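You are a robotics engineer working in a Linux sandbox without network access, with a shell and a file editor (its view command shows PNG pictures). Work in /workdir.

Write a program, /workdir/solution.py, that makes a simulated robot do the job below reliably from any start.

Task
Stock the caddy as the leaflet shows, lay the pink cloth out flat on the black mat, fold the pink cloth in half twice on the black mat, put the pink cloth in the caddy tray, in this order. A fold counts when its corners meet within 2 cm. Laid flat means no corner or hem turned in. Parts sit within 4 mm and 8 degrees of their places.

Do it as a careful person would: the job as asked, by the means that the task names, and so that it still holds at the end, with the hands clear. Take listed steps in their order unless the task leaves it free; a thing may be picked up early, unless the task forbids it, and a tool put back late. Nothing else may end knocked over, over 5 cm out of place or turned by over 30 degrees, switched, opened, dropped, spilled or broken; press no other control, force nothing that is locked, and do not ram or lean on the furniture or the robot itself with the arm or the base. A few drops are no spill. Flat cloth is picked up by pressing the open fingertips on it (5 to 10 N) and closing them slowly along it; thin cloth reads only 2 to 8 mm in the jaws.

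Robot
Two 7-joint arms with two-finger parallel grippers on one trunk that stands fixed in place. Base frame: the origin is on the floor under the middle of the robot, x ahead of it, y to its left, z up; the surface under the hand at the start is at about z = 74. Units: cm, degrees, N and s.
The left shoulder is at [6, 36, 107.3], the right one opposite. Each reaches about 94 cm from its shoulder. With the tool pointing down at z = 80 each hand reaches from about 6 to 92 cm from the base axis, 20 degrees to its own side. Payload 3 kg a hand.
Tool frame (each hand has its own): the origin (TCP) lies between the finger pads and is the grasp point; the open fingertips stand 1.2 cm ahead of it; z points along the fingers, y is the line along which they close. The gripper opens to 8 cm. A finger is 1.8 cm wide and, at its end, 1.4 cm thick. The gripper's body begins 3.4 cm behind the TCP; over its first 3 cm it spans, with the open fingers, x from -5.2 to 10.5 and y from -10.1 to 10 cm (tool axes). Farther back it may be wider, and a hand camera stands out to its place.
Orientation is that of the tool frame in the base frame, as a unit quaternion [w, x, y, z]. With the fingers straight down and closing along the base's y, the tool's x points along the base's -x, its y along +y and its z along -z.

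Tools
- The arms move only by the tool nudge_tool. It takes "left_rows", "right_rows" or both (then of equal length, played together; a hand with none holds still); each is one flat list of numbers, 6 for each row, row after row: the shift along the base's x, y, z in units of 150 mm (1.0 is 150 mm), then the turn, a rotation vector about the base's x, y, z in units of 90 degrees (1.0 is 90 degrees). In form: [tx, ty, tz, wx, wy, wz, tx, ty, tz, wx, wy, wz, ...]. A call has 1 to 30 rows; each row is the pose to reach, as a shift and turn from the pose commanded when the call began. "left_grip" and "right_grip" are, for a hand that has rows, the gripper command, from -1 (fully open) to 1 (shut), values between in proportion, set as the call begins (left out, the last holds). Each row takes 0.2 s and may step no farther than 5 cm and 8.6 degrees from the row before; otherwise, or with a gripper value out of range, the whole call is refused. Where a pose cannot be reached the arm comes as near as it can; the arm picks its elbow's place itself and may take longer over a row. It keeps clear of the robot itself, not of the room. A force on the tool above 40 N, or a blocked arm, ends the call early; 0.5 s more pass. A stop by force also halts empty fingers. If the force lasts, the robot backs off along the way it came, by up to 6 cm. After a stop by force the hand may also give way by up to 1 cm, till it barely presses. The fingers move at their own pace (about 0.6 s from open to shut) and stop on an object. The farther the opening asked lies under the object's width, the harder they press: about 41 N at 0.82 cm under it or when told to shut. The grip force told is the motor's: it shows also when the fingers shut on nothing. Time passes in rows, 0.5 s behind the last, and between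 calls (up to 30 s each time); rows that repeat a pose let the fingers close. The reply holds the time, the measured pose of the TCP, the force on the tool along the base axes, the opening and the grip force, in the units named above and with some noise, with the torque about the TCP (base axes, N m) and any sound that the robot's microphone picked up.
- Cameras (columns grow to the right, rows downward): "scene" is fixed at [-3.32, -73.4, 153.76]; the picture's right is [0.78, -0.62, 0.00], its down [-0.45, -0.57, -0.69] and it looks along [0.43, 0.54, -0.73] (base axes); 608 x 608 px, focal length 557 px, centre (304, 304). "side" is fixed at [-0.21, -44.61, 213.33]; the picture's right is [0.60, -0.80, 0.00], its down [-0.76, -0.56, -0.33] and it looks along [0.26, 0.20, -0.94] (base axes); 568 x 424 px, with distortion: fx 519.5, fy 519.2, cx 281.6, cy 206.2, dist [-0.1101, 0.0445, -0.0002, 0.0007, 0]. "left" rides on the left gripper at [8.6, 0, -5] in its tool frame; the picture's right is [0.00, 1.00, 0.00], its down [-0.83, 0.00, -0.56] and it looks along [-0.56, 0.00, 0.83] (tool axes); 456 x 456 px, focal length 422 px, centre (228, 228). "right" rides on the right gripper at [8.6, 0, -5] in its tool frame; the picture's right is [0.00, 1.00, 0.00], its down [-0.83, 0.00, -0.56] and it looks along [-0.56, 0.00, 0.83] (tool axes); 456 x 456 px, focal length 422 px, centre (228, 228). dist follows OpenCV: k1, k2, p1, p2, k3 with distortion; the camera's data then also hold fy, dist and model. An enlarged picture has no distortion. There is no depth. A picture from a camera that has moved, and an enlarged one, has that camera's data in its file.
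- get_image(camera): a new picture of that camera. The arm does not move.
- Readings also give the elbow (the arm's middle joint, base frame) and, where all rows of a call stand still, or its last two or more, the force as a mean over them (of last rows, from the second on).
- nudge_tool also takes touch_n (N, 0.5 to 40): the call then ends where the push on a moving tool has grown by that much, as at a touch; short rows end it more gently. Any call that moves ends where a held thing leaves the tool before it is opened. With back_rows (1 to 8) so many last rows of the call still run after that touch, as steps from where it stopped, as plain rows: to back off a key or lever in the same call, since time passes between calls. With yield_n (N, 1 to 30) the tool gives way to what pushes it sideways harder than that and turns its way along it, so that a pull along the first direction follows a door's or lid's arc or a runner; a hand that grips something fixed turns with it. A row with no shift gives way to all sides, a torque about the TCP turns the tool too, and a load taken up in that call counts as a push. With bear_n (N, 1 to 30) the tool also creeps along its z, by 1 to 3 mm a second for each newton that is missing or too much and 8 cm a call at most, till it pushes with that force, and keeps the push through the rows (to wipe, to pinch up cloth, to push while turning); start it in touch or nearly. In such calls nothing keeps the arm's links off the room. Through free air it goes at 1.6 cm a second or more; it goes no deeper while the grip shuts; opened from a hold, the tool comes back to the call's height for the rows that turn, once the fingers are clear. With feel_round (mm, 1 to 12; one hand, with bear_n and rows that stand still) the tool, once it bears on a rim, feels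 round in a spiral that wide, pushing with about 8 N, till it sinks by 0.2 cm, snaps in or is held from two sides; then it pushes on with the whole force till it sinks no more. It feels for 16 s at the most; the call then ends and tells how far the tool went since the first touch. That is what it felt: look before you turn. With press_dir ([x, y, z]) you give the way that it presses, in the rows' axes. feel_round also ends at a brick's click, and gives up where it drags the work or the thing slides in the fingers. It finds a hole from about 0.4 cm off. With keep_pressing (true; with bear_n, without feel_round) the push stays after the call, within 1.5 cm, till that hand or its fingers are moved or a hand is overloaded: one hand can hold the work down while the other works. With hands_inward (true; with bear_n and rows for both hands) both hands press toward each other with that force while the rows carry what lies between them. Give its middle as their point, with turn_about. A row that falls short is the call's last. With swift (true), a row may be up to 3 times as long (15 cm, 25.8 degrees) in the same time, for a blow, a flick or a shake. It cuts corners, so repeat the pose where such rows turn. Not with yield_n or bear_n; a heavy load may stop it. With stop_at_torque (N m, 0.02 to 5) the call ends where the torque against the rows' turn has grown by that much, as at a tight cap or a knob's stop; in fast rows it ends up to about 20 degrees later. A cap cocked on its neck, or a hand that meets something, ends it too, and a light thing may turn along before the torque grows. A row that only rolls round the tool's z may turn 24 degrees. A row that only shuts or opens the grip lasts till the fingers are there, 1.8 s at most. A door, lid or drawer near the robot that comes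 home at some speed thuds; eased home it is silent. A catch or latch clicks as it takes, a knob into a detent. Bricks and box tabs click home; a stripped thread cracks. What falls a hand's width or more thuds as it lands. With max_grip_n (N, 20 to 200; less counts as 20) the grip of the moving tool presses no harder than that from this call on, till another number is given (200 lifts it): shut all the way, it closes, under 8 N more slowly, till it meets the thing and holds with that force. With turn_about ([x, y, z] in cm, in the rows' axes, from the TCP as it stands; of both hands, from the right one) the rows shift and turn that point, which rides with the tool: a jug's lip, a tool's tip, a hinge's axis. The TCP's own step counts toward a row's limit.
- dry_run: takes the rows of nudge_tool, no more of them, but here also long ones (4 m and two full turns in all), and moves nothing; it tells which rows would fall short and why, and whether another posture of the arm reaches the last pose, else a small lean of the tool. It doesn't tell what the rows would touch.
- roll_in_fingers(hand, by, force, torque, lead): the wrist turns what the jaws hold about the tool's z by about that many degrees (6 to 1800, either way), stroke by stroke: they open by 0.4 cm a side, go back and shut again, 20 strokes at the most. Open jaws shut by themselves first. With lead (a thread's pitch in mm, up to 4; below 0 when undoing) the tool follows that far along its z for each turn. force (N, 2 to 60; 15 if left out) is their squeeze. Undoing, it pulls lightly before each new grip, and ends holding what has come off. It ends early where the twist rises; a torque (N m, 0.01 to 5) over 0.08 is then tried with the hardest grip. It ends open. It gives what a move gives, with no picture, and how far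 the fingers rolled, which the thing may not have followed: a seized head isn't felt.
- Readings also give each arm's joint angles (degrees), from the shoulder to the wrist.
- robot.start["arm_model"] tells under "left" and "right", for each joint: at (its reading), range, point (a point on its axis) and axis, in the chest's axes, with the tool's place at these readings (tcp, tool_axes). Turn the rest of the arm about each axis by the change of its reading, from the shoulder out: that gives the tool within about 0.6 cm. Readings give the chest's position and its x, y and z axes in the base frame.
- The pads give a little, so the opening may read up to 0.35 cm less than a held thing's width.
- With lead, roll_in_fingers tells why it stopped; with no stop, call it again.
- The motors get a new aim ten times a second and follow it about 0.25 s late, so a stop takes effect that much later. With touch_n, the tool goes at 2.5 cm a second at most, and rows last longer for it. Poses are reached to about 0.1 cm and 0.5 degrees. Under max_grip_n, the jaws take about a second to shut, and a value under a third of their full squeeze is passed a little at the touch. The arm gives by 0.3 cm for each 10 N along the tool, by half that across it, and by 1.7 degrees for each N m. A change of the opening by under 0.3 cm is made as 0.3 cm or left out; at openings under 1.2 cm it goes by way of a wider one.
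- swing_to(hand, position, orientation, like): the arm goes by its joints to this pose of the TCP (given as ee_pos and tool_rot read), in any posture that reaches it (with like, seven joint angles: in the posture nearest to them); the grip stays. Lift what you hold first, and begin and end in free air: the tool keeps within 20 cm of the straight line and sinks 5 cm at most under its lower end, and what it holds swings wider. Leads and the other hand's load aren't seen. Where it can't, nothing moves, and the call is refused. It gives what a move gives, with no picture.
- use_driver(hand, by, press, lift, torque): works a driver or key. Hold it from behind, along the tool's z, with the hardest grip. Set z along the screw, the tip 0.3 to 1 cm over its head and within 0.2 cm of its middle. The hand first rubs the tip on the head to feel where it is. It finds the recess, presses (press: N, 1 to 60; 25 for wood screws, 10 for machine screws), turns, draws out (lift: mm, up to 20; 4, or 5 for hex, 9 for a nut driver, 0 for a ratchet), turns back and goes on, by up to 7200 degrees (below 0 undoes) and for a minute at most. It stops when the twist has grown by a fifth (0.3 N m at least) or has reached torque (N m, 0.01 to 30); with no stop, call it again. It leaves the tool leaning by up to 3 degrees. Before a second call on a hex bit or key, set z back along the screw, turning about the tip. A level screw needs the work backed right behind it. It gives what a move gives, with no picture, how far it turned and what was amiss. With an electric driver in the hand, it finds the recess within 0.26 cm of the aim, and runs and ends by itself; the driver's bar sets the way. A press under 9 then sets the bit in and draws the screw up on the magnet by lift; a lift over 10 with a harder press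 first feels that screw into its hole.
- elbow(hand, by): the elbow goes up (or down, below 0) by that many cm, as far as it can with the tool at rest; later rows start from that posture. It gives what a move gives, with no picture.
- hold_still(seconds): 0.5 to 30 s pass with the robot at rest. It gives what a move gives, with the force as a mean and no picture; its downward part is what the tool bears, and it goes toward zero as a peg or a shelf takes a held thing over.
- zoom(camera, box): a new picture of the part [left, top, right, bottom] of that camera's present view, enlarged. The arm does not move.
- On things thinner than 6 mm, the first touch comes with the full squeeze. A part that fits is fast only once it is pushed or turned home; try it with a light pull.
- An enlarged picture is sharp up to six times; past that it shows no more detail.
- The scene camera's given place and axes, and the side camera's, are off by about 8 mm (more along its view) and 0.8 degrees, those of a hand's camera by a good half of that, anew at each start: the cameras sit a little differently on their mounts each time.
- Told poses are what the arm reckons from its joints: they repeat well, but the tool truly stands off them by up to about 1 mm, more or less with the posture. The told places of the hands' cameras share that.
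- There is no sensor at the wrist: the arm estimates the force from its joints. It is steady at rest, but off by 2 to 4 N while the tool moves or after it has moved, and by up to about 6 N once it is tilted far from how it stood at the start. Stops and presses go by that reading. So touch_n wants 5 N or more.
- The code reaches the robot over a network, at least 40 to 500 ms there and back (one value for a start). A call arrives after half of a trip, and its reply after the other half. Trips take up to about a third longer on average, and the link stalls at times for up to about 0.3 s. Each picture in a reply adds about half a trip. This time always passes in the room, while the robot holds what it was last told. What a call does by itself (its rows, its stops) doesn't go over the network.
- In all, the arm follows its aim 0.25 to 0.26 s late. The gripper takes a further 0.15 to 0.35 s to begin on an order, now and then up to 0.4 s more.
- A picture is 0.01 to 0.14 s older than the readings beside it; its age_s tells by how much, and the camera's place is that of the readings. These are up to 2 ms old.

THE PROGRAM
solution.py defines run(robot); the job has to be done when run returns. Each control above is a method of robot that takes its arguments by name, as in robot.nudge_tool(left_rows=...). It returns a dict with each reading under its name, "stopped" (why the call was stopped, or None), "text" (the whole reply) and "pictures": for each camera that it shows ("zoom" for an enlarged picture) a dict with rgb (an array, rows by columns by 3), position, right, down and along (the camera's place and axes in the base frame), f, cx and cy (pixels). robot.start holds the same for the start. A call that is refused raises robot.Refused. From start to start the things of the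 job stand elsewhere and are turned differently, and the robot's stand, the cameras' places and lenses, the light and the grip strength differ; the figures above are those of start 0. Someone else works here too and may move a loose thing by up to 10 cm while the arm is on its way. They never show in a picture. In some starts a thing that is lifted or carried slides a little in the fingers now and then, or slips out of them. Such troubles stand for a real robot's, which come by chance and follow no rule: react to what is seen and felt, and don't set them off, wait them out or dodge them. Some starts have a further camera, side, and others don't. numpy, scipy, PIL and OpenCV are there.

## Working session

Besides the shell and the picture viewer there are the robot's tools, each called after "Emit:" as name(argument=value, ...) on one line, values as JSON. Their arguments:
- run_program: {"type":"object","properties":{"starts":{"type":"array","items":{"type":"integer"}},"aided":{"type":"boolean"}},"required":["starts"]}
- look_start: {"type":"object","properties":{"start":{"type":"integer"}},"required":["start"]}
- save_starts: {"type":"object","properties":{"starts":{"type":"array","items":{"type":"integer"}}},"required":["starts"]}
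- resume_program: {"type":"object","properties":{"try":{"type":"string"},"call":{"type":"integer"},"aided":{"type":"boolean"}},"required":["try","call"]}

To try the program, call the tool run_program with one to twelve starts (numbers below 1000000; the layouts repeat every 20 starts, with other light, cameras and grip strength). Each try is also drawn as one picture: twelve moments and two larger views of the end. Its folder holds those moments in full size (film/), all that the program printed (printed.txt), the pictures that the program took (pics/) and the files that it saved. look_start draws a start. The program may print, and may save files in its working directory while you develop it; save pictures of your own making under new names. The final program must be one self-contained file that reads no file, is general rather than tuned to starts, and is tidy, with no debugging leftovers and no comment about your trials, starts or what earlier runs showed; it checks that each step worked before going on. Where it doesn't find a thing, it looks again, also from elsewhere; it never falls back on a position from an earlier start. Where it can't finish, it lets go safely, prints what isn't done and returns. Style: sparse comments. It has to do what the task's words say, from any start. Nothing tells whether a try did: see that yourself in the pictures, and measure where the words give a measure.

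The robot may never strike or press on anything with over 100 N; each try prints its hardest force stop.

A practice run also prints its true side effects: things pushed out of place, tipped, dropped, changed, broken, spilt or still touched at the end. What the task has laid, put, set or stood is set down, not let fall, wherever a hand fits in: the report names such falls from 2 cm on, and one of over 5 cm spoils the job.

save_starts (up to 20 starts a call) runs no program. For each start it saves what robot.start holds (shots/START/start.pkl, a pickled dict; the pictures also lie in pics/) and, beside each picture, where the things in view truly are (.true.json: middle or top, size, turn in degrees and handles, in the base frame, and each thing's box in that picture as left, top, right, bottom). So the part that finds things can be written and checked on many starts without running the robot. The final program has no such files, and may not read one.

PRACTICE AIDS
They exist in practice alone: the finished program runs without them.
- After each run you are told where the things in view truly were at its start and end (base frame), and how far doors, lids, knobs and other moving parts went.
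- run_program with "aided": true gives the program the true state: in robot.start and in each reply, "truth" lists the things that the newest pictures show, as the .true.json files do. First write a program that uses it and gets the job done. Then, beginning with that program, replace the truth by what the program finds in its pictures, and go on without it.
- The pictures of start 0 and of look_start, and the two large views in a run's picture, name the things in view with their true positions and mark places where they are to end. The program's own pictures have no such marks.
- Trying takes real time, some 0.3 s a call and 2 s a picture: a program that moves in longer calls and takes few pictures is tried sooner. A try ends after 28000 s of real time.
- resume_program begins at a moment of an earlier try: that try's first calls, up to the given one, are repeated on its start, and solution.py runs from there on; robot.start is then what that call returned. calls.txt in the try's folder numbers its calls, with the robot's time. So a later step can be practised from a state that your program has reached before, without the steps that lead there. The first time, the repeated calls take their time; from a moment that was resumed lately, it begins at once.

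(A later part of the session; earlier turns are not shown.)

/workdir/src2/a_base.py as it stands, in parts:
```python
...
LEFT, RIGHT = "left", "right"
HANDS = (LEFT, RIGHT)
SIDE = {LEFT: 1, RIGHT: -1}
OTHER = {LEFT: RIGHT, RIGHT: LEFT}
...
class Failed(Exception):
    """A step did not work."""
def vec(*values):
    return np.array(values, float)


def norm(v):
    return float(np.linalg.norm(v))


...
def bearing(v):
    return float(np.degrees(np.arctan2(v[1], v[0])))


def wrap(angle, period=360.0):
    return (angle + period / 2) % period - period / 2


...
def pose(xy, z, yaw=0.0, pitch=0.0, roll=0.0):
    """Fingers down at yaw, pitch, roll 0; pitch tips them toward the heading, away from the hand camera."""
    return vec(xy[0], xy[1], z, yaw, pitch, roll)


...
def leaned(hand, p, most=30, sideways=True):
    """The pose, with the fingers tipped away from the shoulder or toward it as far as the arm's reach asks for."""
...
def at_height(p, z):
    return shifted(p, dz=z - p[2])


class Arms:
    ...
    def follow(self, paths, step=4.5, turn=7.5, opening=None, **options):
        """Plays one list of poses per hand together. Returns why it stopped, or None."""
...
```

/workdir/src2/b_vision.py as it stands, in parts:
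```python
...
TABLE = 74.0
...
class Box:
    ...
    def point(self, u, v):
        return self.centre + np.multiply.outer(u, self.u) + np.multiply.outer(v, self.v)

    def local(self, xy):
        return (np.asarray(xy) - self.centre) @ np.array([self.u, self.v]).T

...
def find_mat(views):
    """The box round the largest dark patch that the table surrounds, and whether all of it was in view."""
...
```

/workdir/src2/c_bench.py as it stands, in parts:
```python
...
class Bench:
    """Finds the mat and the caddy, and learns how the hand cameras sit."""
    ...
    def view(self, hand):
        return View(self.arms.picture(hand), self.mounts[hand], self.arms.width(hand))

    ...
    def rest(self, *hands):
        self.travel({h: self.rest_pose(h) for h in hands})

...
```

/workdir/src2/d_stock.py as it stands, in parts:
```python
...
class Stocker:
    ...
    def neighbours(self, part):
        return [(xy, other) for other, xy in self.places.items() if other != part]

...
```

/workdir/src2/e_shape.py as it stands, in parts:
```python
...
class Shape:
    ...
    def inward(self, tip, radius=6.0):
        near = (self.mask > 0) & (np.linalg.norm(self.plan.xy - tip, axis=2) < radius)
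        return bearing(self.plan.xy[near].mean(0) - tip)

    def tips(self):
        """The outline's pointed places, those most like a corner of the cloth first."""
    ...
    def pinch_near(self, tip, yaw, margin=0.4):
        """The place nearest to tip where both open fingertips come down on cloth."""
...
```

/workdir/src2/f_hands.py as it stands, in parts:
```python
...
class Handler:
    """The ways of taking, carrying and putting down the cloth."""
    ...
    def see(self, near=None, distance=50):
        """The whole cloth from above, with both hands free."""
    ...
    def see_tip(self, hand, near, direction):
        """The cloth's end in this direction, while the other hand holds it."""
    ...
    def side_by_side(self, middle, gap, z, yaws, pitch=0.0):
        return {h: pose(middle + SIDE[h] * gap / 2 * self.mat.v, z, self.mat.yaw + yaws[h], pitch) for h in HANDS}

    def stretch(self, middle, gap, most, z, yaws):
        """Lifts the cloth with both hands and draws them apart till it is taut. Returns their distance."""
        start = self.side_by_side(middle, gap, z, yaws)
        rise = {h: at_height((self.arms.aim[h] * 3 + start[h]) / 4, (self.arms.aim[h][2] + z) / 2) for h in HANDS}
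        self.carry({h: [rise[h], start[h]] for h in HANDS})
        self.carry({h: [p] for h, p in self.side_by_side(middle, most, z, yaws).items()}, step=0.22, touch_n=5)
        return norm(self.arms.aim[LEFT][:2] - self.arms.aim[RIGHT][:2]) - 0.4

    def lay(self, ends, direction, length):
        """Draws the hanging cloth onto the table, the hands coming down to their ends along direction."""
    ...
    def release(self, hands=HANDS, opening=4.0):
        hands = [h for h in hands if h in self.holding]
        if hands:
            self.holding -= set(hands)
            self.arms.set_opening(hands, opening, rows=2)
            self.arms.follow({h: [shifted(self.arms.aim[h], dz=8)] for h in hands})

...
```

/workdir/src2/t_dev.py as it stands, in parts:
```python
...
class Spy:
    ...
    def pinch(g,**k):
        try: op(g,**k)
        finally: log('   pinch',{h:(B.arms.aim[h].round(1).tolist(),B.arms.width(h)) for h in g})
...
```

```bash
cd /workdir; cat src2/f_hands.py src2/g_spread.py src2/t_dev.py src2/t_run.py; cat mk2.sh lg.sh
```

```text
# ---------------------------------------------------------------- handling cloth

EMPTY = 0.13
LAY_RUN = (0.0, 3.5, 8.5, 19.5, 45.0)
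LAY_HEIGHT = (3.4, 5.3, 8.8, 18.8, 46.0)


class Handler:
    """The ways of taking, carrying and putting down the cloth."""

    def __init__(self, bench):
        self.bench, self.arms, self.mat = bench, bench.arms, bench.mat
        self.holding = set()
        self.last_seen = self.mat.point(0, 25)

    def see(self, near=None, distance=50):
        """The whole cloth from above, with both hands free."""
        spots = [self.last_seen if near is None else near] + [self.mat.point(0, v) for v in (0, 35, -35)]
        for spot in spots:
            for extra in (0, 6, 12):
                hand = min(HANDS, key=lambda h: norm(spot - SHOULDER[h][:2]) - 12 * SIDE[h])
                aside = self.bench.rest_pose(OTHER[hand])
                aside[1] = SIDE[hand] * min(SIDE[hand] * aside[1], SIDE[hand] * spot[1] - 42)
                self.bench.travel({hand: look_pose(hand, spot + vec(2, 0), TABLE, distance + extra),
                                   OTHER[hand]: aside}, opening=8)
                shape = Shape(self.bench.view(hand))
                if shape.area < 15:
                    break
                spot = self.last_seen = shape.centre
                if shape.whole or extra == 12:
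                    return shape
        raise Failed("the pink cloth was not found")

    def see_tip(self, hand, near, direction):
        """The cloth's end in this direction, while the other hand holds it."""
        for _ in range(3):
            shape = Shape(self.bench.look(hand, near, TABLE, 34))
            if shape.area < 15:
                near = near - 10 * direction
                continue
            near = shape.extreme(direction)
            if shape.plan.at(shape.in_view, near + 2 * direction):
                return shape, near
        raise Failed("the cloth's end was not seen")

    def press(self, hands, deeper=0.15):
        """Feels for the surface with each hand, then bears on it with a few newtons."""
        for hand in hands:
            start = self.arms.aim[hand]
            self.arms.move(hand, at_height(start, TABLE + 0.6), step=0.3, touch_n=5)
            self.arms.aim[hand] = at_height(start, self.arms.aim[hand][2])
        self.arms.follow({h: [shifted(self.arms.aim[h], dz=-deeper)] for h in hands})

    def shut(self, hands):
        for _ in range(4):
            if not self.arms.set_opening(hands, 0, rows=2):
                break
            self.arms.follow({h: [shifted(self.arms.aim[h], dz=-0.08)] for h in hands})

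    def pinch(self, grips, opening=PINCH_OPENING, height=TABLE + 3.2):
        self.bench.travel({h: at_height(p, height) for h, p in grips.items()}, opening=opening)
        missing = list(grips)
        for deeper in (0.15, 0.2, 0.25):
            self.press(missing, deeper)
            self.shut(missing)
            self.holding |= set(missing)
            self.arms.follow({h: [shifted(self.arms.aim[h], dz=0.9)] for h in missing})
            missing = [h for h in missing if self.arms.width(h) < EMPTY]
            if not missing:
                return
            self.holding -= set(missing)
            self.arms.set_opening(missing, opening)
        raise Failed("the fingers did not get hold of the cloth")

    def carry(self, paths, step=3.0, **options):
        """Follows the paths, leaning the hands where the reach needs it, and checks that the cloth is still held."""
        paths = {h: [leaned(h, p) for p in path] for h, path in paths.items()}
        stopped = self.arms.follow(paths, step=step, **options)
        if any(self.arms.width(h) < EMPTY - 0.03 for h in self.holding):
            raise Failed("the cloth slipped out of the fingers")
        if stopped and "touch_n" not in options:
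            raise Failed(stopped)
        return stopped

    def side_by_side(self, middle, gap, z, yaws, pitch=0.0):
        return {h: pose(middle + SIDE[h] * gap / 2 * self.mat.v, z, self.mat.yaw + yaws[h], pitch) for h in HANDS}

    def stretch(self, middle, gap, most, z, yaws):
        """Lifts the cloth with both hands and draws them apart till it is taut. Returns their distance."""
        start = self.side_by_side(middle, gap, z, yaws)
        rise = {h: at_height((self.arms.aim[h] * 3 + start[h]) / 4, (self.arms.aim[h][2] + z) / 2) for h in HANDS}
        self.carry({h: [rise[h], start[h]] for h in HANDS})
        self.carry({h: [p] for h, p in self.side_by_side(middle, most, z, yaws).items()}, step=0.22, touch_n=5)
        return norm(self.arms.aim[LEFT][:2] - self.arms.aim[RIGHT][:2]) - 0.4

    def lay(self, ends, direction, length):
        """Draws the hanging cloth onto the table, the hands coming down to their ends along direction."""
        runs = [length] + [s for s in LAY_RUN[::-1] if s < length - 1]
        paths = {h: [at_height(shifted(end, *-direction * s), TABLE + np.interp(s, LAY_RUN, LAY_HEIGHT)) for s in runs]
                 for h, end in ends.items()}
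        top = {h: shifted(path[0], dz=3) for h, path in paths.items()}
        self.carry({h: [at_height(self.arms.aim[h], max(self.arms.aim[h][2], top[h][2] - 12)), top[h]] for h in ends})
        self.carry(paths, step=2.0)

    def release(self, hands=HANDS, opening=4.0):
        hands = [h for h in hands if h in self.holding]
        if hands:
            self.holding -= set(hands)
            self.arms.set_opening(hands, opening, rows=2)
            self.arms.follow({h: [shifted(self.arms.aim[h], dz=8)] for h in hands})

    def put_down(self):
        """After a mishap: sets down on the mat whatever is still held."""
        held = [h for h in self.holding if self.arms.width(h) >= EMPTY - 0.03]
        if len(held) == 1:
            hand = held[0]
            self.bench.rest(OTHER[hand])
            goal = pose(self.mat.point(-6, 5 * SIDE[hand]), TABLE + 40, -60 * SIDE[hand])
            self.arms.move(hand, leaned(hand, at_height(self.arms.aim[hand], goal[2])), leaned(hand, goal), step=3)
        if held:
            self.arms.follow({h: [leaned(h, at_height(self.arms.aim[h], TABLE + 6))] for h in held}, step=2.5)
            self.last_seen = np.mean([self.arms.aim[h][:2] for h in held], 0)
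        self.release()

    def slide(self, starts, ends):
        """Presses the shut fingertips on the cloth's leading hem and draws it over the mat."""
        poses = {}
        for hand in starts:
            far = max((starts[hand], ends[hand]), key=lambda xy: abs(norm(xy - SHOULDER[hand][:2]) - 55))
            poses[hand] = leaned(hand, pose(far, TABLE + 1.7, self.mat.yaw), most=20, sideways=False)
        low = {h: lowest_point(poses[h]) for h in starts}
        self.bench.travel({h: vec(*starts[h] - low[h], TABLE + 2.8, *poses[h][3:]) for h in starts}, opening=0)
        self.press(list(starts), 0.05)
        for _ in range(5):
            goals = {h: [vec(*ends[h] - low[h], *self.arms.aim[h][2:])] for h in starts}
            if not self.arms.follow(goals, step=0.6, bear_n=5):
                break
        self.arms.follow({h: [shifted(self.arms.aim[h], dz=4)] for h in starts})


def lowest_point(p):
    """Where the fingertips touch down, from the TCP."""
    return attitude(p).apply([0.9 * np.clip(p[4] / 4, -1, 1), 0, FINGERTIP])[:2]


# ---------------------------------------------------------------- laying the cloth flat

class Spreader:
    """Opens the crumpled cloth and lays it flat on the mat."""

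    def __init__(self, handler):
        self.do, self.arms, self.mat = handler, handler.arms, handler.mat
        x, y = self.mat.centre
        self.home = self.mat.point(np.clip(55 - x, -2, 1), 1.8)
        self.work = vec(max(44, x - 14), np.clip(0, y + 6, y + 22))

    def take_tip(self, shape, tips):
        for tip in tips:
            yaw = usable_yaw(LEFT, tip, shape.inward(tip))
            if yaw is not None:
                grip = leaned(LEFT, pose(shape.pinch_near(tip, yaw), TABLE + 1.5, yaw), most=16, sideways=False)
                if stretch_of(LEFT, grip) < 70.5:
                    return self.do.pinch({LEFT: grip}, height=TABLE + 5)
        raise Failed("no end of the cloth is in reach")

    def hold_diagonal(self, shape):
        """Hung by one corner, the cloth trails the opposite one; hung by any other point, it trails some corner."""
        self.take_tip(shape, shape.tips())
        end = pose(self.work + 20 * self.mat.v, 0, self.mat.yaw - 90)
        for tries_left in (2, 1, 0):
            self.do.bench.rest(RIGHT)
            self.do.lay({LEFT: end}, self.mat.v, 41)
            shape, tip = self.do.see_tip(RIGHT, self.work - 11 * self.mat.v, -self.mat.v)
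            self.note("kite", shape, tip)
            if norm(tip - end[:2]) > 34.5 or not tries_left:
                break
            self.do.release()
            self.do.bench.rest(RIGHT)
            self.take_tip(shape, [tip + (self.mat.v * 0)])
        yaw = np.clip(shape.inward(tip), 60, 120)
        self.do.pinch({RIGHT: pose(shape.pinch_near(tip, yaw), 0, yaw)}, height=TABLE + 4)

    def note(self, *what):
        pass

    def open_out(self, shape):
        """The taut diagonal is laid as a triangle; its upper apex and one end of the diagonal are then neighbours."""
        self.hold_diagonal(shape)
        yaws = {LEFT: -90, RIGHT: 90}
        gap = norm(self.arms.aim[LEFT][:2] - self.arms.aim[RIGHT][:2])
        apex = self.work - 7 * self.mat.u
        gap = self.do.stretch(apex, gap - 5, 40, TABLE + 29, yaws)
        self.note("diagonal", gap)
        self.do.lay(self.do.side_by_side(apex + 22 * self.mat.u, gap, 0, yaws), self.mat.u, 24)
        self.do.release([LEFT])
        shape, tip = self.do.see_tip(LEFT, apex + 5 * self.mat.u + 2 * self.mat.v, -self.mat.u)
        self.note("triangle", shape, tip)
        yaw = np.clip(shape.inward(tip), -30, 20)
        self.do.pinch({LEFT: pose(shape.pinch_near(tip, yaw, 1.0), 0, yaw)}, height=TABLE + 4)
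        yaws = {LEFT: -50, RIGHT: 50}
        gap = self.do.stretch(self.home - 4 * self.mat.u, 21, 32, TABLE + 36, yaws)
        self.note("edge", gap)
        self.lay_toward_robot(gap, yaws)

    def lay_toward_robot(self, gap, yaws):
        self.do.lay(self.do.side_by_side(self.home - 18.5 * self.mat.u, gap, 0, yaws), -self.mat.u, 28)
        self.do.release()

import pickle, time, os
np.set_printoptions(precision=1,suppress=True,linewidth=200)
LOG=open('log.txt','w')
def log(*a):
    LOG.write(' '.join(str(round(float(x),2)) if isinstance(x,(float,np.floating)) else str(x).replace('\n','') for x in a)+'\n'); LOG.flush()
class Spy:
    def __init__(s,r):
        s.r=r; s.start=r.start; s.Refused=r.Refused; s.T={t['name']:t for t in r.start.get('truth',[])}; s.t=r.start.get('time',0); s.n=0; s.k=0
        if 'left_ee_pos' not in s.start: s.start=r.hold_still(seconds=0.5); s.n+=1
    def __getattr__(s,n):
        f=getattr(s.r,n)
        def g(**k):
            o=f(**k); s.n+=1
            for t in o.get('truth',[]): s.T[t['name']]=t
            s.t=o.get('time',s.t)
            if o.get('stopped') and ('touch_n' not in k or '40 N' in o['stopped'] or 'left the' in o['stopped']): log('   !',s.t,o['stopped'][:75])
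            if 'feel_round' in k: log('   feel',o['text'].split('time:')[0][:200],o['right_ee_pos'])
            return o
        return g
    def cloth(s):
        c=s.T.get('pink cloth')
        return (np.array(c['own_corners']).round(1).tolist(),c['lies_open'],c['top_z']) if c else None
    def note(s,tag,*w):
        rest=[]
        for x in w:
            if isinstance(x,(Shape,View)):
                v=x.view if isinstance(x,Shape) else x
                im=v.rgb.clip(0,255).astype(np.uint8)[...,::-1].copy()
                for y in w:
                    if isinstance(y,np.ndarray) and y.shape[-1]==2:
                        for p in v.project(y.reshape(-1,2),74.4): cv2.circle(im,tuple(int(t) for t in p),3,(0,255,255),1)
                c=s.T.get('pink cloth')
                if c:
                    for i,q in enumerate(c['own_corners']):
                        p=v.project(vec(*q[:2]),q[2]); cv2.drawMarker(im,tuple(int(t) for t in np.clip(p,-999,999)),(255,255,0),cv2.MARKER_CROSS,6)
                cv2.imwrite(f'n{s.k:02d}_{tag}.png',im); pickle.dump((v.__dict__|{'smooth':None,'hsv':None,'rgb':v.rgb.astype(np.uint8)},c),open(f'n{s.k:02d}_{tag}.pkl','wb')); s.k+=1
                if isinstance(x,Shape): rest.append(f'area {x.area/900:.3f}')
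            else: rest.append(x)
        log(f'[{s.n}] {s.t:.0f}',tag,*rest,'|',s.cloth())
def setup(robot,stock=True):
    R=Spy(robot); B=Bench(R)
    of=B.arms.follow
    def follow(paths,**k):
        r=of(paths,**k)
        if r=='out of reach': log('   ! reach',R.t,{h:(p[-1].round(0).tolist(),B.arms.aim[h].round(0).tolist(),round(stretch_of(h,p[-1])),B.arms.reading[h+'_joint angles']) for h,p in paths.items()})
        return r
    B.arms.follow=follow
    B.survey()
    if stock and R.start.get('time',0)<5: Stocker(B).run()
    else: B.locate_caddy()
    log('STATE',repr(dict(mat=(B.mat.centre.tolist(),float(B.mat.yaw),B.mat.size.tolist()),caddy=(B.caddy.centre.tolist(),float(B.caddy.yaw),B.caddy.size.tolist()),mounts={h:m.tolist() for h,m in B.mounts.items()})))
    H=Handler(B); op=H.pinch
    def pinch(g,**k):
        try: op(g,**k)
        finally: log('   pinch',{h:(B.arms.aim[h].round(1).tolist(),B.arms.width(h)) for h in g})
    H.pinch=pinch
    return R,B,H
def run(robot):
    try:
        R,B,H=setup(robot)
        S=Spreader(H); S.note=R.note
        sh=H.see(); R.note('pile',sh,np.array(sh.tips()[:1]))
        S.open_out(sh)
        sh=H.see(S.home); R.note('laid',sh,sh.corners(B.mat))
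    except Failed as e: print('FAILED',e); log('FAILED',e)
#!/bin/bash
cd /workdir; cat src2/[a-s]_*.py src2/t_dev.py ${1:-src2/t_run.py} > solution.py; python3 -m pyflakes solution.py 2>/dev/null | grep -v "imported but" ; python3 -c "import ast;ast.parse(open('/workdir/solution.py').read())"
#!/bin/bash
# lg.sh RUN [regex] [width]
for d in $(ls -d /workdir/runs/$1* | sort -V); do echo "== ${d##*/}"; grep -v ^STATE $d/log.txt | grep -E "${2:-.}" | cut -c1-${3:-230}; done
```

```bash
cd /workdir; ./lg.sh 043 'pile|kite|pinch|FAILED|diagonal|triangle|edge|!' 260; cat v/notes.py; python3 v/notes.py 043 'pile' 4 456
```

```text
== 043_start0
[85] 137 pile area 0.245 [[44.4 25. ]] | ([[45.3, 24.0, 74.1], [56.9, 26.7, 74.1], [64.9, 39.3, 74.1], [56.2, 21.8, 74.1]], 0.25, 79.5)
   pinch {'left': ([48.5, 27.1, 76.6, 26.7, 0.0, 0.0], 0.85)}
[97] 169 kite area 0.180 [50.6 -7.7] | ([[43.9, 24.1, 75.3], [45.1, 7.0, 74.5], [50.9, -7.7, 74.4], [36.6, 1.2, 74.4]], 0.32, 79.1)
FAILED no end of the cloth is in reach
== 043_start3
[83] 135 pile area 0.195 [[63.5 34.8]] | ([[57.6, 41.5, 74.4], [68.0, 41.2, 74.1], [75.9, 51.1, 74.2], [61.8, 36.9, 74.1]], 0.21, 79.2)
   pinch {'left': ([65.4, 38.0, 77.0, 63.3, 0.0, 0.0], 0.35)}
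[95] 168 kite area 0.187 [47.3 10.2] | ([[54.1, 16.7, 74.4], [47.9, 10.2, 74.1], [54.8, 19.9, 74.4], [57.7, 39.8, 74.1]], 0.36, 77.8)
FAILED no end of the cloth is in reach
== 043_start5
   ! 43.6 stopped in row 5 (right hand): the held thing left the tool; the commanded 
[95] 146 pile area 0.168 [[44.6 40.4]] | ([[45.7, 39.8, 74.1], [56.1, 42.7, 74.1], [61.4, 56.4, 74.1], [56.1, 37.4, 74.1]], 0.2, 81.4)
   pinch {'left': ([48.5, 43.1, 76.7, 34.4, 0.0, 0.0], 0.35)}
[107] 181 kite area 0.157 [51.9 18.4] | ([[46.0, 49.1, 74.1], [43.4, 29.0, 74.4], [51.8, 17.7, 74.6], [38.9, 23.3, 74.4]], 0.31, 78.3)
FAILED no end of the cloth is in reach
== 043_start12
[83] 148 pile area 0.202 [[50.1  4.2]] | ([[51.3, 3.4, 74.1], [61.1, 7.6, 74.1], [67.9, 20.8, 74.1], [62.4, 3.5, 74.1]], 0.21, 80.9)
   pinch {'left': ([53.9, 7.1, 77.0, 39.4, -0.2, -0.6], 0.77)}
[95] 179 kite area 0.106 [48.6 -4.8] | ([[49.7, 21.0, 74.2], [43.9, 9.2, 74.1], [48.5, -4.9, 74.1], [36.3, 3.9, 74.1]], 0.26, 79.5)
FAILED no end of the cloth is in reach
import sys,glob,cv2,re,os
sys.path.insert(0,'/workdir/v'); from pk import mont
# notes.py RUNS(comma) regex cols size
ims=[];lab=[]
for r in sys.argv[1].split(','):
  for d in sorted(glob.glob(f'/workdir/runs/{r}*'),key=lambda d:int(d.split('start')[-1])):
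    for f in sorted(glob.glob(d+'/n*.png')):
        if re.search(sys.argv[2],os.path.basename(f)): ims.append(cv2.imread(f)[...,::-1]); lab.append(d.split('start')[-1]+' '+os.path.basename(f)[1:-4])
mont(ims,int(sys.argv[3]),int(sys.argv[4]),labels=lab)
```

View /workdir/v/m.png

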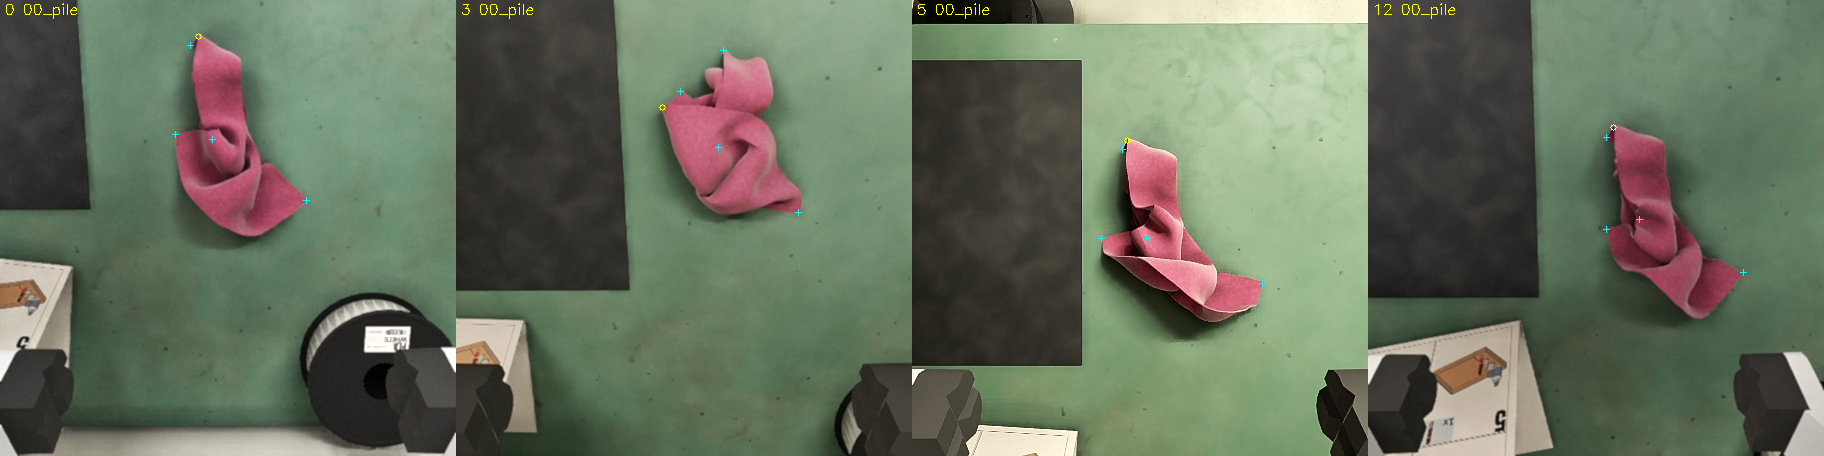

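```bash
cd /workdir; cat > src2/g_spread.py <<'EOF'


# ---------------------------------------------------------------- laying the cloth flat

class Spreader:
    """Opens the crumpled cloth and lays it flat on the mat."""

    def __init__(self, handler):
        self.do, self.arms, self.mat = handler, handler.arms, handler.mat
        x, y = self.mat.centre
        self.home = self.mat.point(np.clip(55 - x, -2, 1), 1.8)
        self.work = vec(max(45, x - 10), np.clip(0, y + 7, y + 22))

    def take_any(self, shape):
        """Pinches a pointed end of the heap from the robot's side. Returns the hand that holds it."""
        for tip in shape.tips():
            yaw = shape.inward(tip) if norm(tip - shape.centre) > 1 else 0.0
            spot = shape.pinch_near(tip, yaw)
            hand = LEFT if spot[1] > self.work[1] - 12 else RIGHT
            if abs(yaw) < 70 and self.mat.local(spot)[1] > -14:
                self.do.bench.rest(OTHER[hand])
                self.do.pinch({hand: leaned(hand, pose(spot, TABLE + 1.5, yaw), 16, False)}, height=TABLE + 8)
                return hand
        raise Failed("no end of the cloth is in reach")

    def hold_diagonal(self, shape):
        """Hung by one corner, the cloth trails the opposite one; hung by any other point, it trails some corner."""
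        hand = self.take_any(shape)
        for _ in range(5):
            other, out = OTHER[hand], SIDE[hand] * self.mat.v
            end = pose(self.work + 3 * self.mat.v + 18 * out, 0, bearing(-out))
            self.do.bench.rest(other)
            self.do.lay({hand: end}, out, 41)
            shape, tip = self.do.see_tip(other, end[:2] - 31 * out, -out)
            length = norm(tip - end[:2])
            self.note("kite", shape, tip, length)
            if length < 34.5:
                self.do.release()
                self.do.bench.rest(hand)
            yaw = bearing(out) + np.clip(wrap(shape.inward(tip) - bearing(out)), -30, 30)
            self.do.pinch({other: pose(shape.pinch_near(tip, yaw), 0, yaw)}, height=TABLE + 4)
            if length >= 34.5:
                return
            hand = other
        raise Failed("two opposite corners were not found")

    def note(self, *what):
        pass

    def open_out(self, shape):
        """The taut diagonal is laid as a triangle; its upper apex and one end of the diagonal are then neighbours."""
        self.hold_diagonal(shape)
        yaws = {LEFT: -90, RIGHT: 90}
        gap = norm(self.arms.aim[LEFT][:2] - self.arms.aim[RIGHT][:2])
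        apex = self.work - 7 * self.mat.u + 3 * self.mat.v
        gap = self.do.stretch(apex, gap - 5, 40, TABLE + 29, yaws)
        self.note("diagonal", gap)
        self.do.lay(self.do.side_by_side(apex + 22 * self.mat.u, gap, 0, yaws), self.mat.u, 24)
        self.do.release([LEFT])
        shape, tip = self.do.see_tip(LEFT, apex + 5 * self.mat.u + 2 * self.mat.v, -self.mat.u)
        self.note("triangle", shape, tip)
        yaw = np.clip(shape.inward(tip), -30, 20)
        self.do.pinch({LEFT: pose(shape.pinch_near(tip, yaw, 1.0), 0, yaw)}, height=TABLE + 4)
        yaws = {LEFT: -50, RIGHT: 50}
        gap = self.do.stretch(self.home - 4 * self.mat.u, 21, 32, TABLE + 36, yaws)
        self.note("edge", gap)
        self.lay_toward_robot(gap, yaws)

    def lay_toward_robot(self, gap, yaws):
        self.do.lay(self.do.side_by_side(self.home - 18.5 * self.mat.u, gap, 0, yaws), -self.mat.u, 28)
        self.do.release()
EOF
sed -i 's/R,B,H=setup(robot)/R,B,H=setup(robot,False)/' src2/t_run.py; ./mk2.sh
```

```text
(no output)
```

Emit:
run_program(starts=[0,3,5,12], aided=true)

```text
start 0: the program ran to its end; ended at 228 s after 107 calls; force stops 0; side effects: none; picture: runs/044_start0/film.png
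truly, at the start (base frame, cm): spray bottle middle [41.8, -59.6, 79.7], turned 163.0 degrees; glue stick middle [34.1, -53.5, 78.6], turned 84.0 degrees; oil dropper middle [36.2, -37.7, 78.4], turned -85.0 degrees; tube of nozzle needles middle [34.7, -31.7, 78.3], turned -90.0 degrees; pink cloth middle [56.8, 28.4, 76.0], its own corners [[45.3, 24.0, 74.1], [56.9, 26.7, 74.1], [64.9, 39.3, 74.1], [56.2, 21.8, 74.1]], 25% lying open; black mat top [48.2, -8.0, 74.3], turned -90.0 degrees; caddy tray top [49.7, -44.5, 74.7], turned -90.0 degrees; leaflet middle [81.2, -15.0, 87.3], turned -97.0 degrees; cleaning caddy middle [49.7, -41.8, 75.6], turned -90.0 degrees
truly, at the end (base frame, cm): spray bottle middle [41.8, -59.6, 79.7], turned 163.0 degrees; glue stick middle [34.1, -53.5, 78.6], turned 84.0 degrees; oil dropper middle [36.2, -37.7, 78.4], turned -85.0 degrees; tube of nozzle needles middle [34.7, -31.7, 78.3], turned -90.0 degrees; pink cloth middle [41.0, -4.7, 74.8], its own corners [[52.7, 7.2, 74.4], [55.9, -16.9, 74.4], [28.3, -20.7, 76.2], [26.0, 6.7, 74.5]], 82% lying open; black mat top [48.2, -8.0, 74.3], turned -90.0 degrees; caddy tray top [49.7, -44.5, 74.7], turned -90.0 degrees; cleaning caddy middle [49.7, -41.8, 75.6], turned -90.0 degrees

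start 3: the program ran to its end; ended at 95 s after 53 calls; force stops 0; side effects: care cloth is still touched; picture: runs/044_start3/film.png
truly, at the start (base frame, cm): spray bottle middle [52.5, -43.5, 79.7], turned -147.0 degrees; glue stick middle [48.6, -15.5, 78.6], turned 16.0 degrees; oil dropper middle [53.5, -19.9, 78.4], turned -100.0 degrees; tube of nozzle needles middle [57.2, -13.7, 78.3], turned -99.0 degrees; pink cloth middle [67.2, 41.3, 76.0], its own corners [[57.6, 41.5, 74.4], [68.0, 41.2, 74.1], [75.9, 51.1, 74.2], [61.8, 36.9, 74.1]], 21% lying open; black mat top [68.2, 12.0, 74.3], turned -90.0 degrees; caddy tray top [69.7, -24.5, 74.7], turned -90.0 degrees; cleaning caddy middle [69.7, -21.8, 75.6], turned -90.0 degrees
truly, at the end (base frame, cm): spray bottle middle [52.5, -43.5, 79.7], turned -147.0 degrees; glue stick middle [48.6, -15.5, 78.6], turned 16.0 degrees; oil dropper middle [53.5, -19.9, 78.4], turned -100.0 degrees; tube of nozzle needles middle [57.2, -13.7, 78.3], turned -99.0 degrees; pink cloth middle [56.9, 30.3, 95.7], its own corners [[57.1, 25.8, 89.3], [56.6, 25.6, 112.3], [55.0, 27.0, 88.7], [58.8, 36.7, 77.6]], 16% lying open; black mat top [68.2, 12.0, 74.3], turned -90.0 degrees; caddy tray top [69.7, -24.5, 74.7], turned -90.0 degrees
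FAILED out of reach

start 5: the program ran to its end; ended at 91 s after 48 calls; force stops 0; side effects: care cloth is still touched; picture: runs/044_start5/film.png
truly, at the start (base frame, cm): spray bottle middle [42.3, -40.8, 79.7], turned -155.0 degrees; glue stick middle [36.9, -26.8, 78.6], turned 97.0 degrees; oil dropper middle [34.4, -11.1, 78.4], turned -117.0 degrees; tube of nozzle needles middle [40.9, -14.7, 78.3], turned -114.0 degrees; pink cloth middle [55.7, 44.9, 76.2], its own corners [[45.7, 39.8, 74.1], [56.1, 42.7, 74.1], [61.4, 56.4, 74.1], [56.1, 37.4, 74.1]], 20% lying open; black mat top [53.2, 17.0, 74.3], turned -90.0 degrees; caddy tray top [54.7, -19.5, 74.7], turned -90.0 degrees; cleaning caddy middle [54.7, -16.8, 75.6], turned -90.0 degrees; test cube middle [92.1, -31.7, 75.5], turned -81.0 degrees; leaflet middle [87.1, 12.9, 87.3], turned -94.0 degrees
truly, at the end (base frame, cm): spray bottle middle [42.3, -40.8, 79.7], turned -155.0 degrees; glue stick middle [36.9, -26.8, 78.6], turned 97.0 degrees; oil dropper middle [34.4, -11.1, 78.4], turned -117.0 degrees; tube of nozzle needles middle [40.9, -14.7, 78.3], turned -114.0 degrees; pink cloth middle [48.1, 34.5, 97.4], its own corners [[44.7, 38.0, 79.3], [43.3, 33.4, 90.5], [48.2, 27.1, 105.8], [49.6, 32.9, 92.3]], 12% lying open; black mat top [53.2, 17.0, 74.3], turned -90.0 degrees; caddy tray top [54.7, -19.5, 74.7], turned -90.0 degrees
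FAILED out of reach

start 12: the program ran to its end; ended at 243 s after 105 calls; force stops 1, the hardest at 40 N; side effects: care cloth is still touched; picture: runs/044_start12/film.png
truly, at the start (base frame, cm): spray bottle middle [38.2, -64.5, 79.7], turned 146.0 degrees; glue stick middle [40.2, -55.0, 78.6], turned -172.0 degrees; oil dropper middle [35.8, -53.4, 78.4], turned -114.0 degrees; tube of nozzle needles middle [36.5, -49.0, 78.3], turned -74.0 degrees; pink cloth middle [60.9, 9.3, 76.1], its own corners [[51.3, 3.4, 74.1], [61.1, 7.6, 74.1], [67.9, 20.8, 74.1], [62.4, 3.5, 74.1]], 21% lying open; black mat top [53.2, -23.0, 74.3], turned -90.0 degrees; caddy tray top [54.7, -59.5, 74.7], turned -90.0 degrees; cleaning caddy middle [54.7, -56.8, 75.6], turned -90.0 degrees; leaflet middle [87.8, -26.2, 87.3], turned -78.0 degrees
truly, at the end (base frame, cm): spray bottle middle [38.2, -64.5, 79.7], turned 146.0 degrees; glue stick middle [40.2, -55.0, 78.6], turned -172.0 degrees; oil dropper middle [35.8, -53.4, 78.4], turned -114.0 degrees; tube of nozzle needles middle [36.5, -49.0, 78.3], turned -74.0 degrees; pink cloth middle [44.4, 4.8, 75.3], its own corners [[47.3, 7.5, 74.1], [44.5, 17.7, 74.1], [42.7, 2.4, 75.4], [40.4, -12.4, 74.8]], 46% lying open; black mat top [53.2, -23.0, 74.3], turned -90.0 degrees; caddy tray top [54.7, -59.5, 74.7], turned -90.0 degrees; cleaning caddy middle [54.7, -56.8, 75.6], turned -90.0 degrees
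FAILED two opposite corners were not found
```

```bash
cd /workdir; ./lg.sh 044 '.' 260; python3 v/notes.py 044 'kite|tri|laid' 5 380
```

```text
== 044_start0
[27] 36 pile area 0.246 [[44.3 25.1]] | ([[45.3, 24.0, 74.1], [56.9, 26.7, 74.1], [64.9, 39.3, 74.1], [56.2, 21.8, 74.1]], 0.25, 79.5)
   pinch {'left': ([48.5, 27.2, 76.4, 25.6, 0.0, 0.0], 0.89)}
[41] 71 kite area 0.129 [49.7 -4.9] 26.33 | ([[44.2, 23.1, 77.4], [46.2, 10.2, 75.2], [49.7, -5.0, 74.5], [41.8, 7.0, 74.4]], 0.24, 79.5)
   pinch {'right': ([49.4, -0.3, 76.6, 89.1, 0.0, 0.0], 0.26)}
[55] 110 kite area 0.254 [39.2 15.6] 31.13 | ([[35.6, 13.4, 74.1], [40.5, 10.0, 74.4], [48.5, -11.4, 74.7], [48.1, 2.5, 74.4]], 0.37, 77.9)
   pinch {'left': ([39.2, 14.2, 76.3, -86.1, 0.0, 0.0], 0.3)}
[70] 147 kite area 0.367 [ 47.  -14.2] 35.29 | ([[43.1, 20.6, 74.1], [44.5, 0.3, 74.4], [47.1, -14.2, 74.4], [41.2, -3.7, 74.4]], 0.5, 78.4)
   pinch {'right': ([46.9, -10.5, 76.4, 93.4, 0.0, 0.0], 0.26)}
[78] 169 diagonal 36.86 | ([[36.4, 21.3, 99.4], [38.5, 5.2, 89.0], [38.7, -19.2, 103.5], [37.1, 3.3, 85.5]], 0.13, 103.7)
[84] 182 triangle area 0.315 [43.2  3.2] | ([[60.8, 20.0, 74.1], [47.0, 5.1, 74.4], [60.7, -19.1, 77.9], [43.2, 3.1, 74.8]], 0.5, 78.0)
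   pinch {'left': ([47.6, 3.2, 76.5, -2.5, 0.0, 0.0], 0.22)}
[96] 206 edge 22.74 | ([[41.1, 5.7, 87.6], [47.1, -17.3, 85.0], [43.4, -21.0, 110.5], [41.0, 6.7, 107.6]], 0.17, 110.7)
[107] 228 laid area 0.807 [[ 27.9 -20.8] [ 55.8 -16.8] [ 54.5   8. ] [ 25.9   6.7]] | ([[52.7, 7.2, 74.4], [55.9, -16.9, 74.4], [28.3, -20.7, 76.2], [26.0, 6.7, 74.5]], 0.82, 77.3)
== 044_start3
[25] 26 pile area 0.195 [[63.3 34.9]] | ([[57.6, 41.5, 74.4], [68.0, 41.2, 74.1], [75.9, 51.1, 74.2], [61.8, 36.9, 74.1]], 0.21, 79.2)
   pinch {'left': ([65.4, 37.9, 76.7, 62.2, 0.0, 0.0], 0.35)}
[38] 58 kite area 0.248 [54.3  8.6] 31.66 | ([[58.0, 16.6, 74.4], [54.2, 8.6, 74.4], [59.5, 21.8, 74.4], [61.9, 41.3, 74.1]], 0.37, 77.7)
   pinch {'right': ([54.7, 12.0, 76.4, 81.4, 0.0, 0.0], 0.22)}
   ! reach 95.2 {'right': ([58.0, 45.0, 119.0, 90.0, 25.0, -16.0], [56.0, 29.0, 113.0, 86.0, 13.0, -8.0], 82, [45.0, 57.8, 24.9, 26.8, -21.9, 82.5, -28.9])}
FAILED out of reach
== 044_start5
[25] 32 pile area 0.164 [[44.8 40.4]] | ([[45.7, 39.8, 74.1], [56.1, 42.7, 74.1], [61.4, 56.4, 74.1], [56.1, 37.4, 74.1]], 0.2, 81.4)
   pinch {'left': ([48.7, 43.1, 77.0, 35.0, 0.0, 0.0], 0.45)}
[38] 67 kite area 0.177 [55.9 22.9] 24.74 | ([[46.8, 50.5, 75.4], [42.3, 34.7, 74.4], [54.2, 20.1, 74.4], [35.2, 27.4, 74.4]], 0.35, 79.1)
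   pinch {'right': ([50.4, 25.2, 76.5, 120.3, -0.0, -0.2], 0.3)}
   ! reach 90.7 {'right': ([45.0, 50.0, 119.0, 90.0, 27.0, -12.0], [49.0, 32.0, 110.0, 112.0, 8.0, -5.0], 81, [48.2, 60.6, 33.4, 25.4, -26.0, 88.8, -49.6])}
FAILED out of reach
== 044_start12
[25] 32 pile area 0.202 [[50.2  4.2]] | ([[51.3, 3.4, 74.1], [61.1, 7.6, 74.1], [67.9, 20.8, 74.1], [62.4, 3.5, 74.1]], 0.21, 80.9)
   pinch {'left': ([53.8, 7.2, 76.6, 40.2, 0.0, 0.0], 0.61)}
[38] 67 kite area 0.160 [49.8 -5.2] 25.57 | ([[44.8, 24.4, 74.2], [47.4, 9.1, 74.1], [49.7, -5.2, 74.5], [36.8, 5.5, 74.1]], 0.35, 78.9)
   pinch {'right': ([50.7, -1.5, 76.2, 81.8, 0.0, 0.0], 0.25)}
[52] 107 kite area 0.218 [41.8 13.4] 29.71 | ([[37.5, 7.2, 74.1], [41.6, 5.8, 74.1], [44.0, -7.7, 74.4], [46.5, -4.0, 74.2]], 0.33, 77.4)
   pinch {'left': ([41.9, 11.8, 76.3, -81.8, 0.0, 0.0], 0.29)}
[67] 145 kite area 0.224 [ 45.5 -12.3] 32.2 | ([[48.5, 17.7, 74.1], [47.5, 2.9, 74.1], [45.3, -12.4, 74.4], [39.5, -4.2, 74.1]], 0.38, 78.0)
   pinch {'right': ([46.7, -8.8, 76.6, 73.1, 0.0, 0.0], 0.18)}
[82] 183 kite area 0.206 [42.1 12.8] 28.99 | ([[43.6, 12.9, 74.1], [44.4, 9.6, 74.1], [46.7, -7.9, 75.8], [48.2, -3.9, 74.1]], 0.33, 78.7)
   pinch {'left': ([41.6, 11.3, 76.5, -97.3, 0.0, 0.0], 0.27)}
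[97] 223 kite area 0.296 [ 40.9 -12.7] 32.88 | ([[47.5, 7.2, 74.1], [44.3, 18.0, 74.1], [43.1, 3.3, 74.7], [40.6, -12.7, 74.7]], 0.46, 79.0)
   ! 243.3 stopped in row 1 (right hand): the force on the tool passed its limit at 40
   pinch {'right': ([41.6, -9.7, 75.7, 76.1, 0.3, 0.0], 0.2)}
FAILED two opposite corners were not found
```

View /workdir/v/m.png

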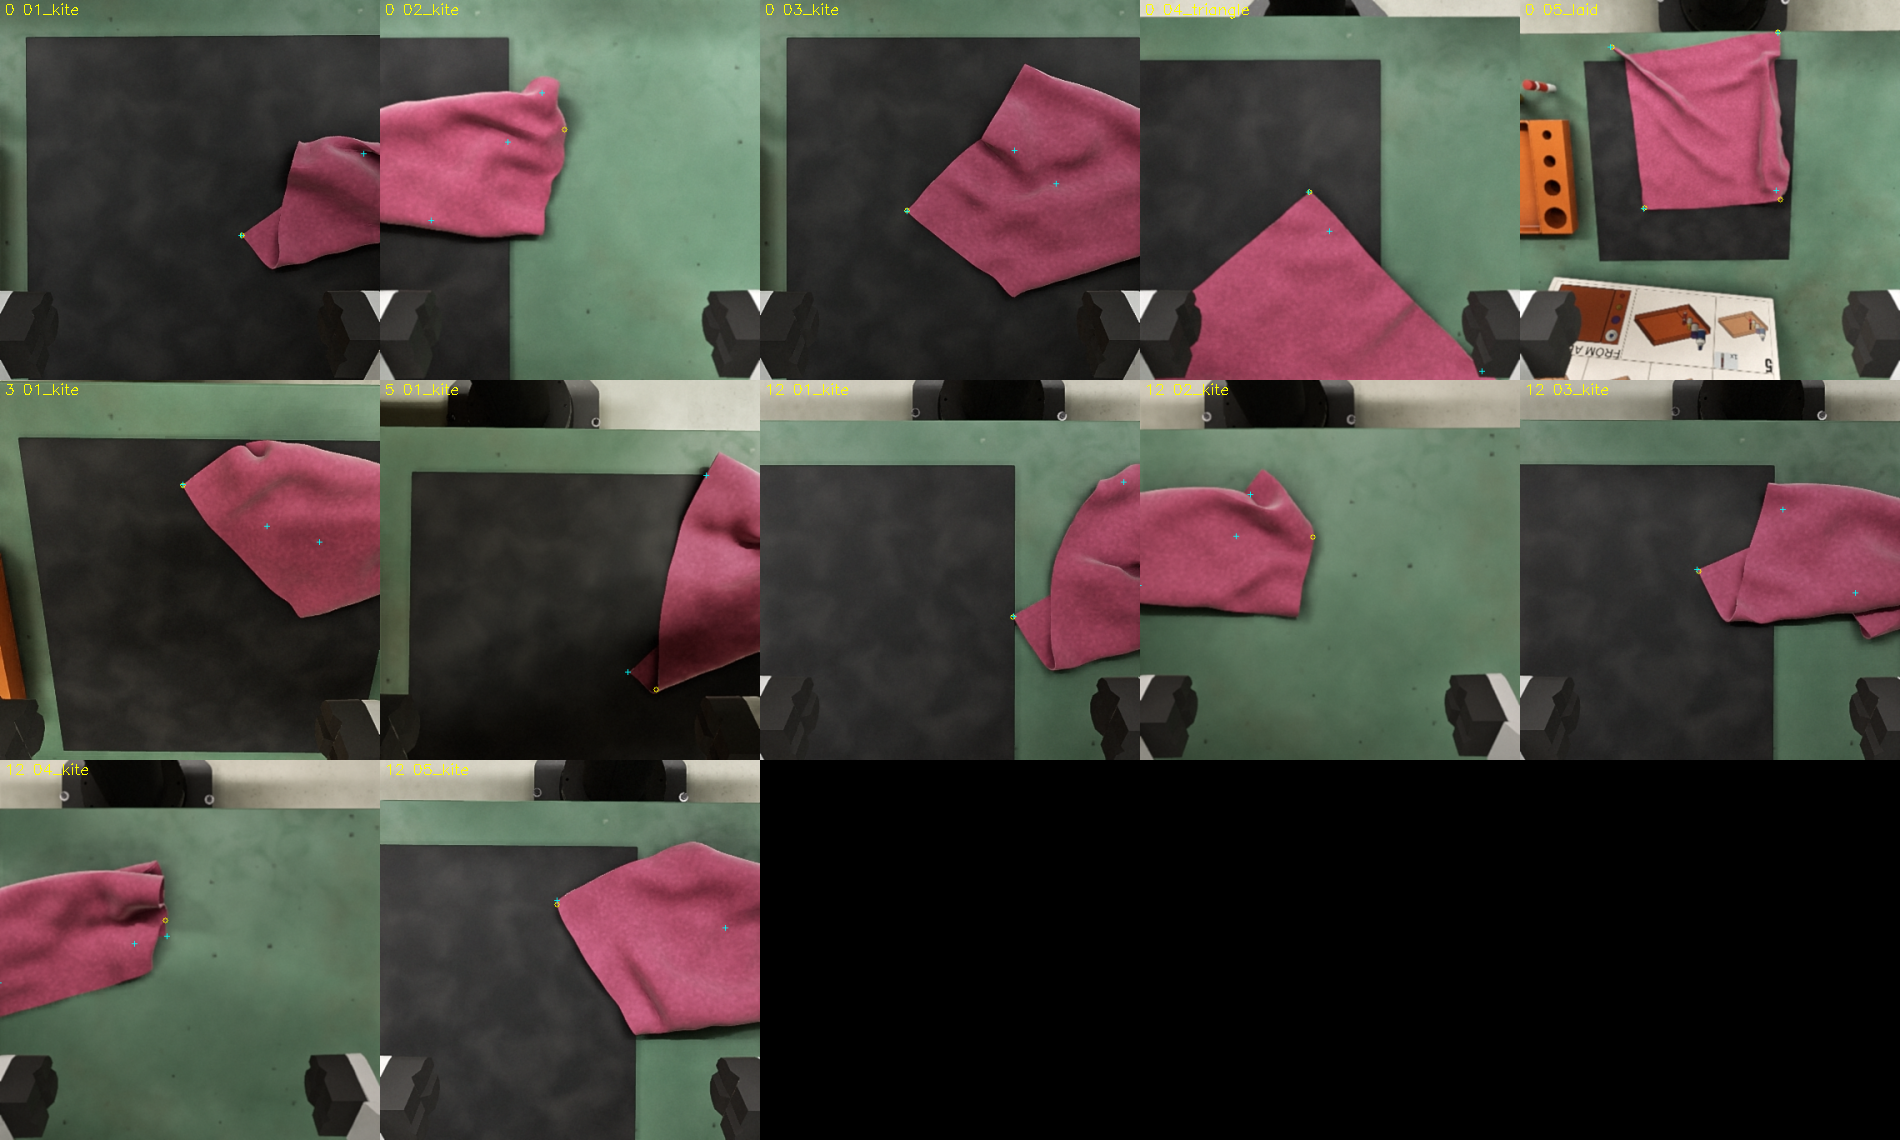

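```bash
cd /workdir; cat > src2/t_pile.py <<'EOF'
def run(robot):
    R=Spy(robot); B=Bench(R)
    B.arms.follow({h: [at_height(B.arms.aim[h], 112), pose((46, y), 122, 0, -22)] for h, y in ((LEFT, 14), (RIGHT, -28))}, opening=8)
    B.mat,_=find_mat([B.view(h) for h in HANDS])
    H=Handler(B)
    sh=H.see(); R.note('pile',sh)
    sh=H.see(sh.centre,36); R.note('close',sh)
EOF
./mk2.sh src2/t_pile.py
```

```text
(no output)
```

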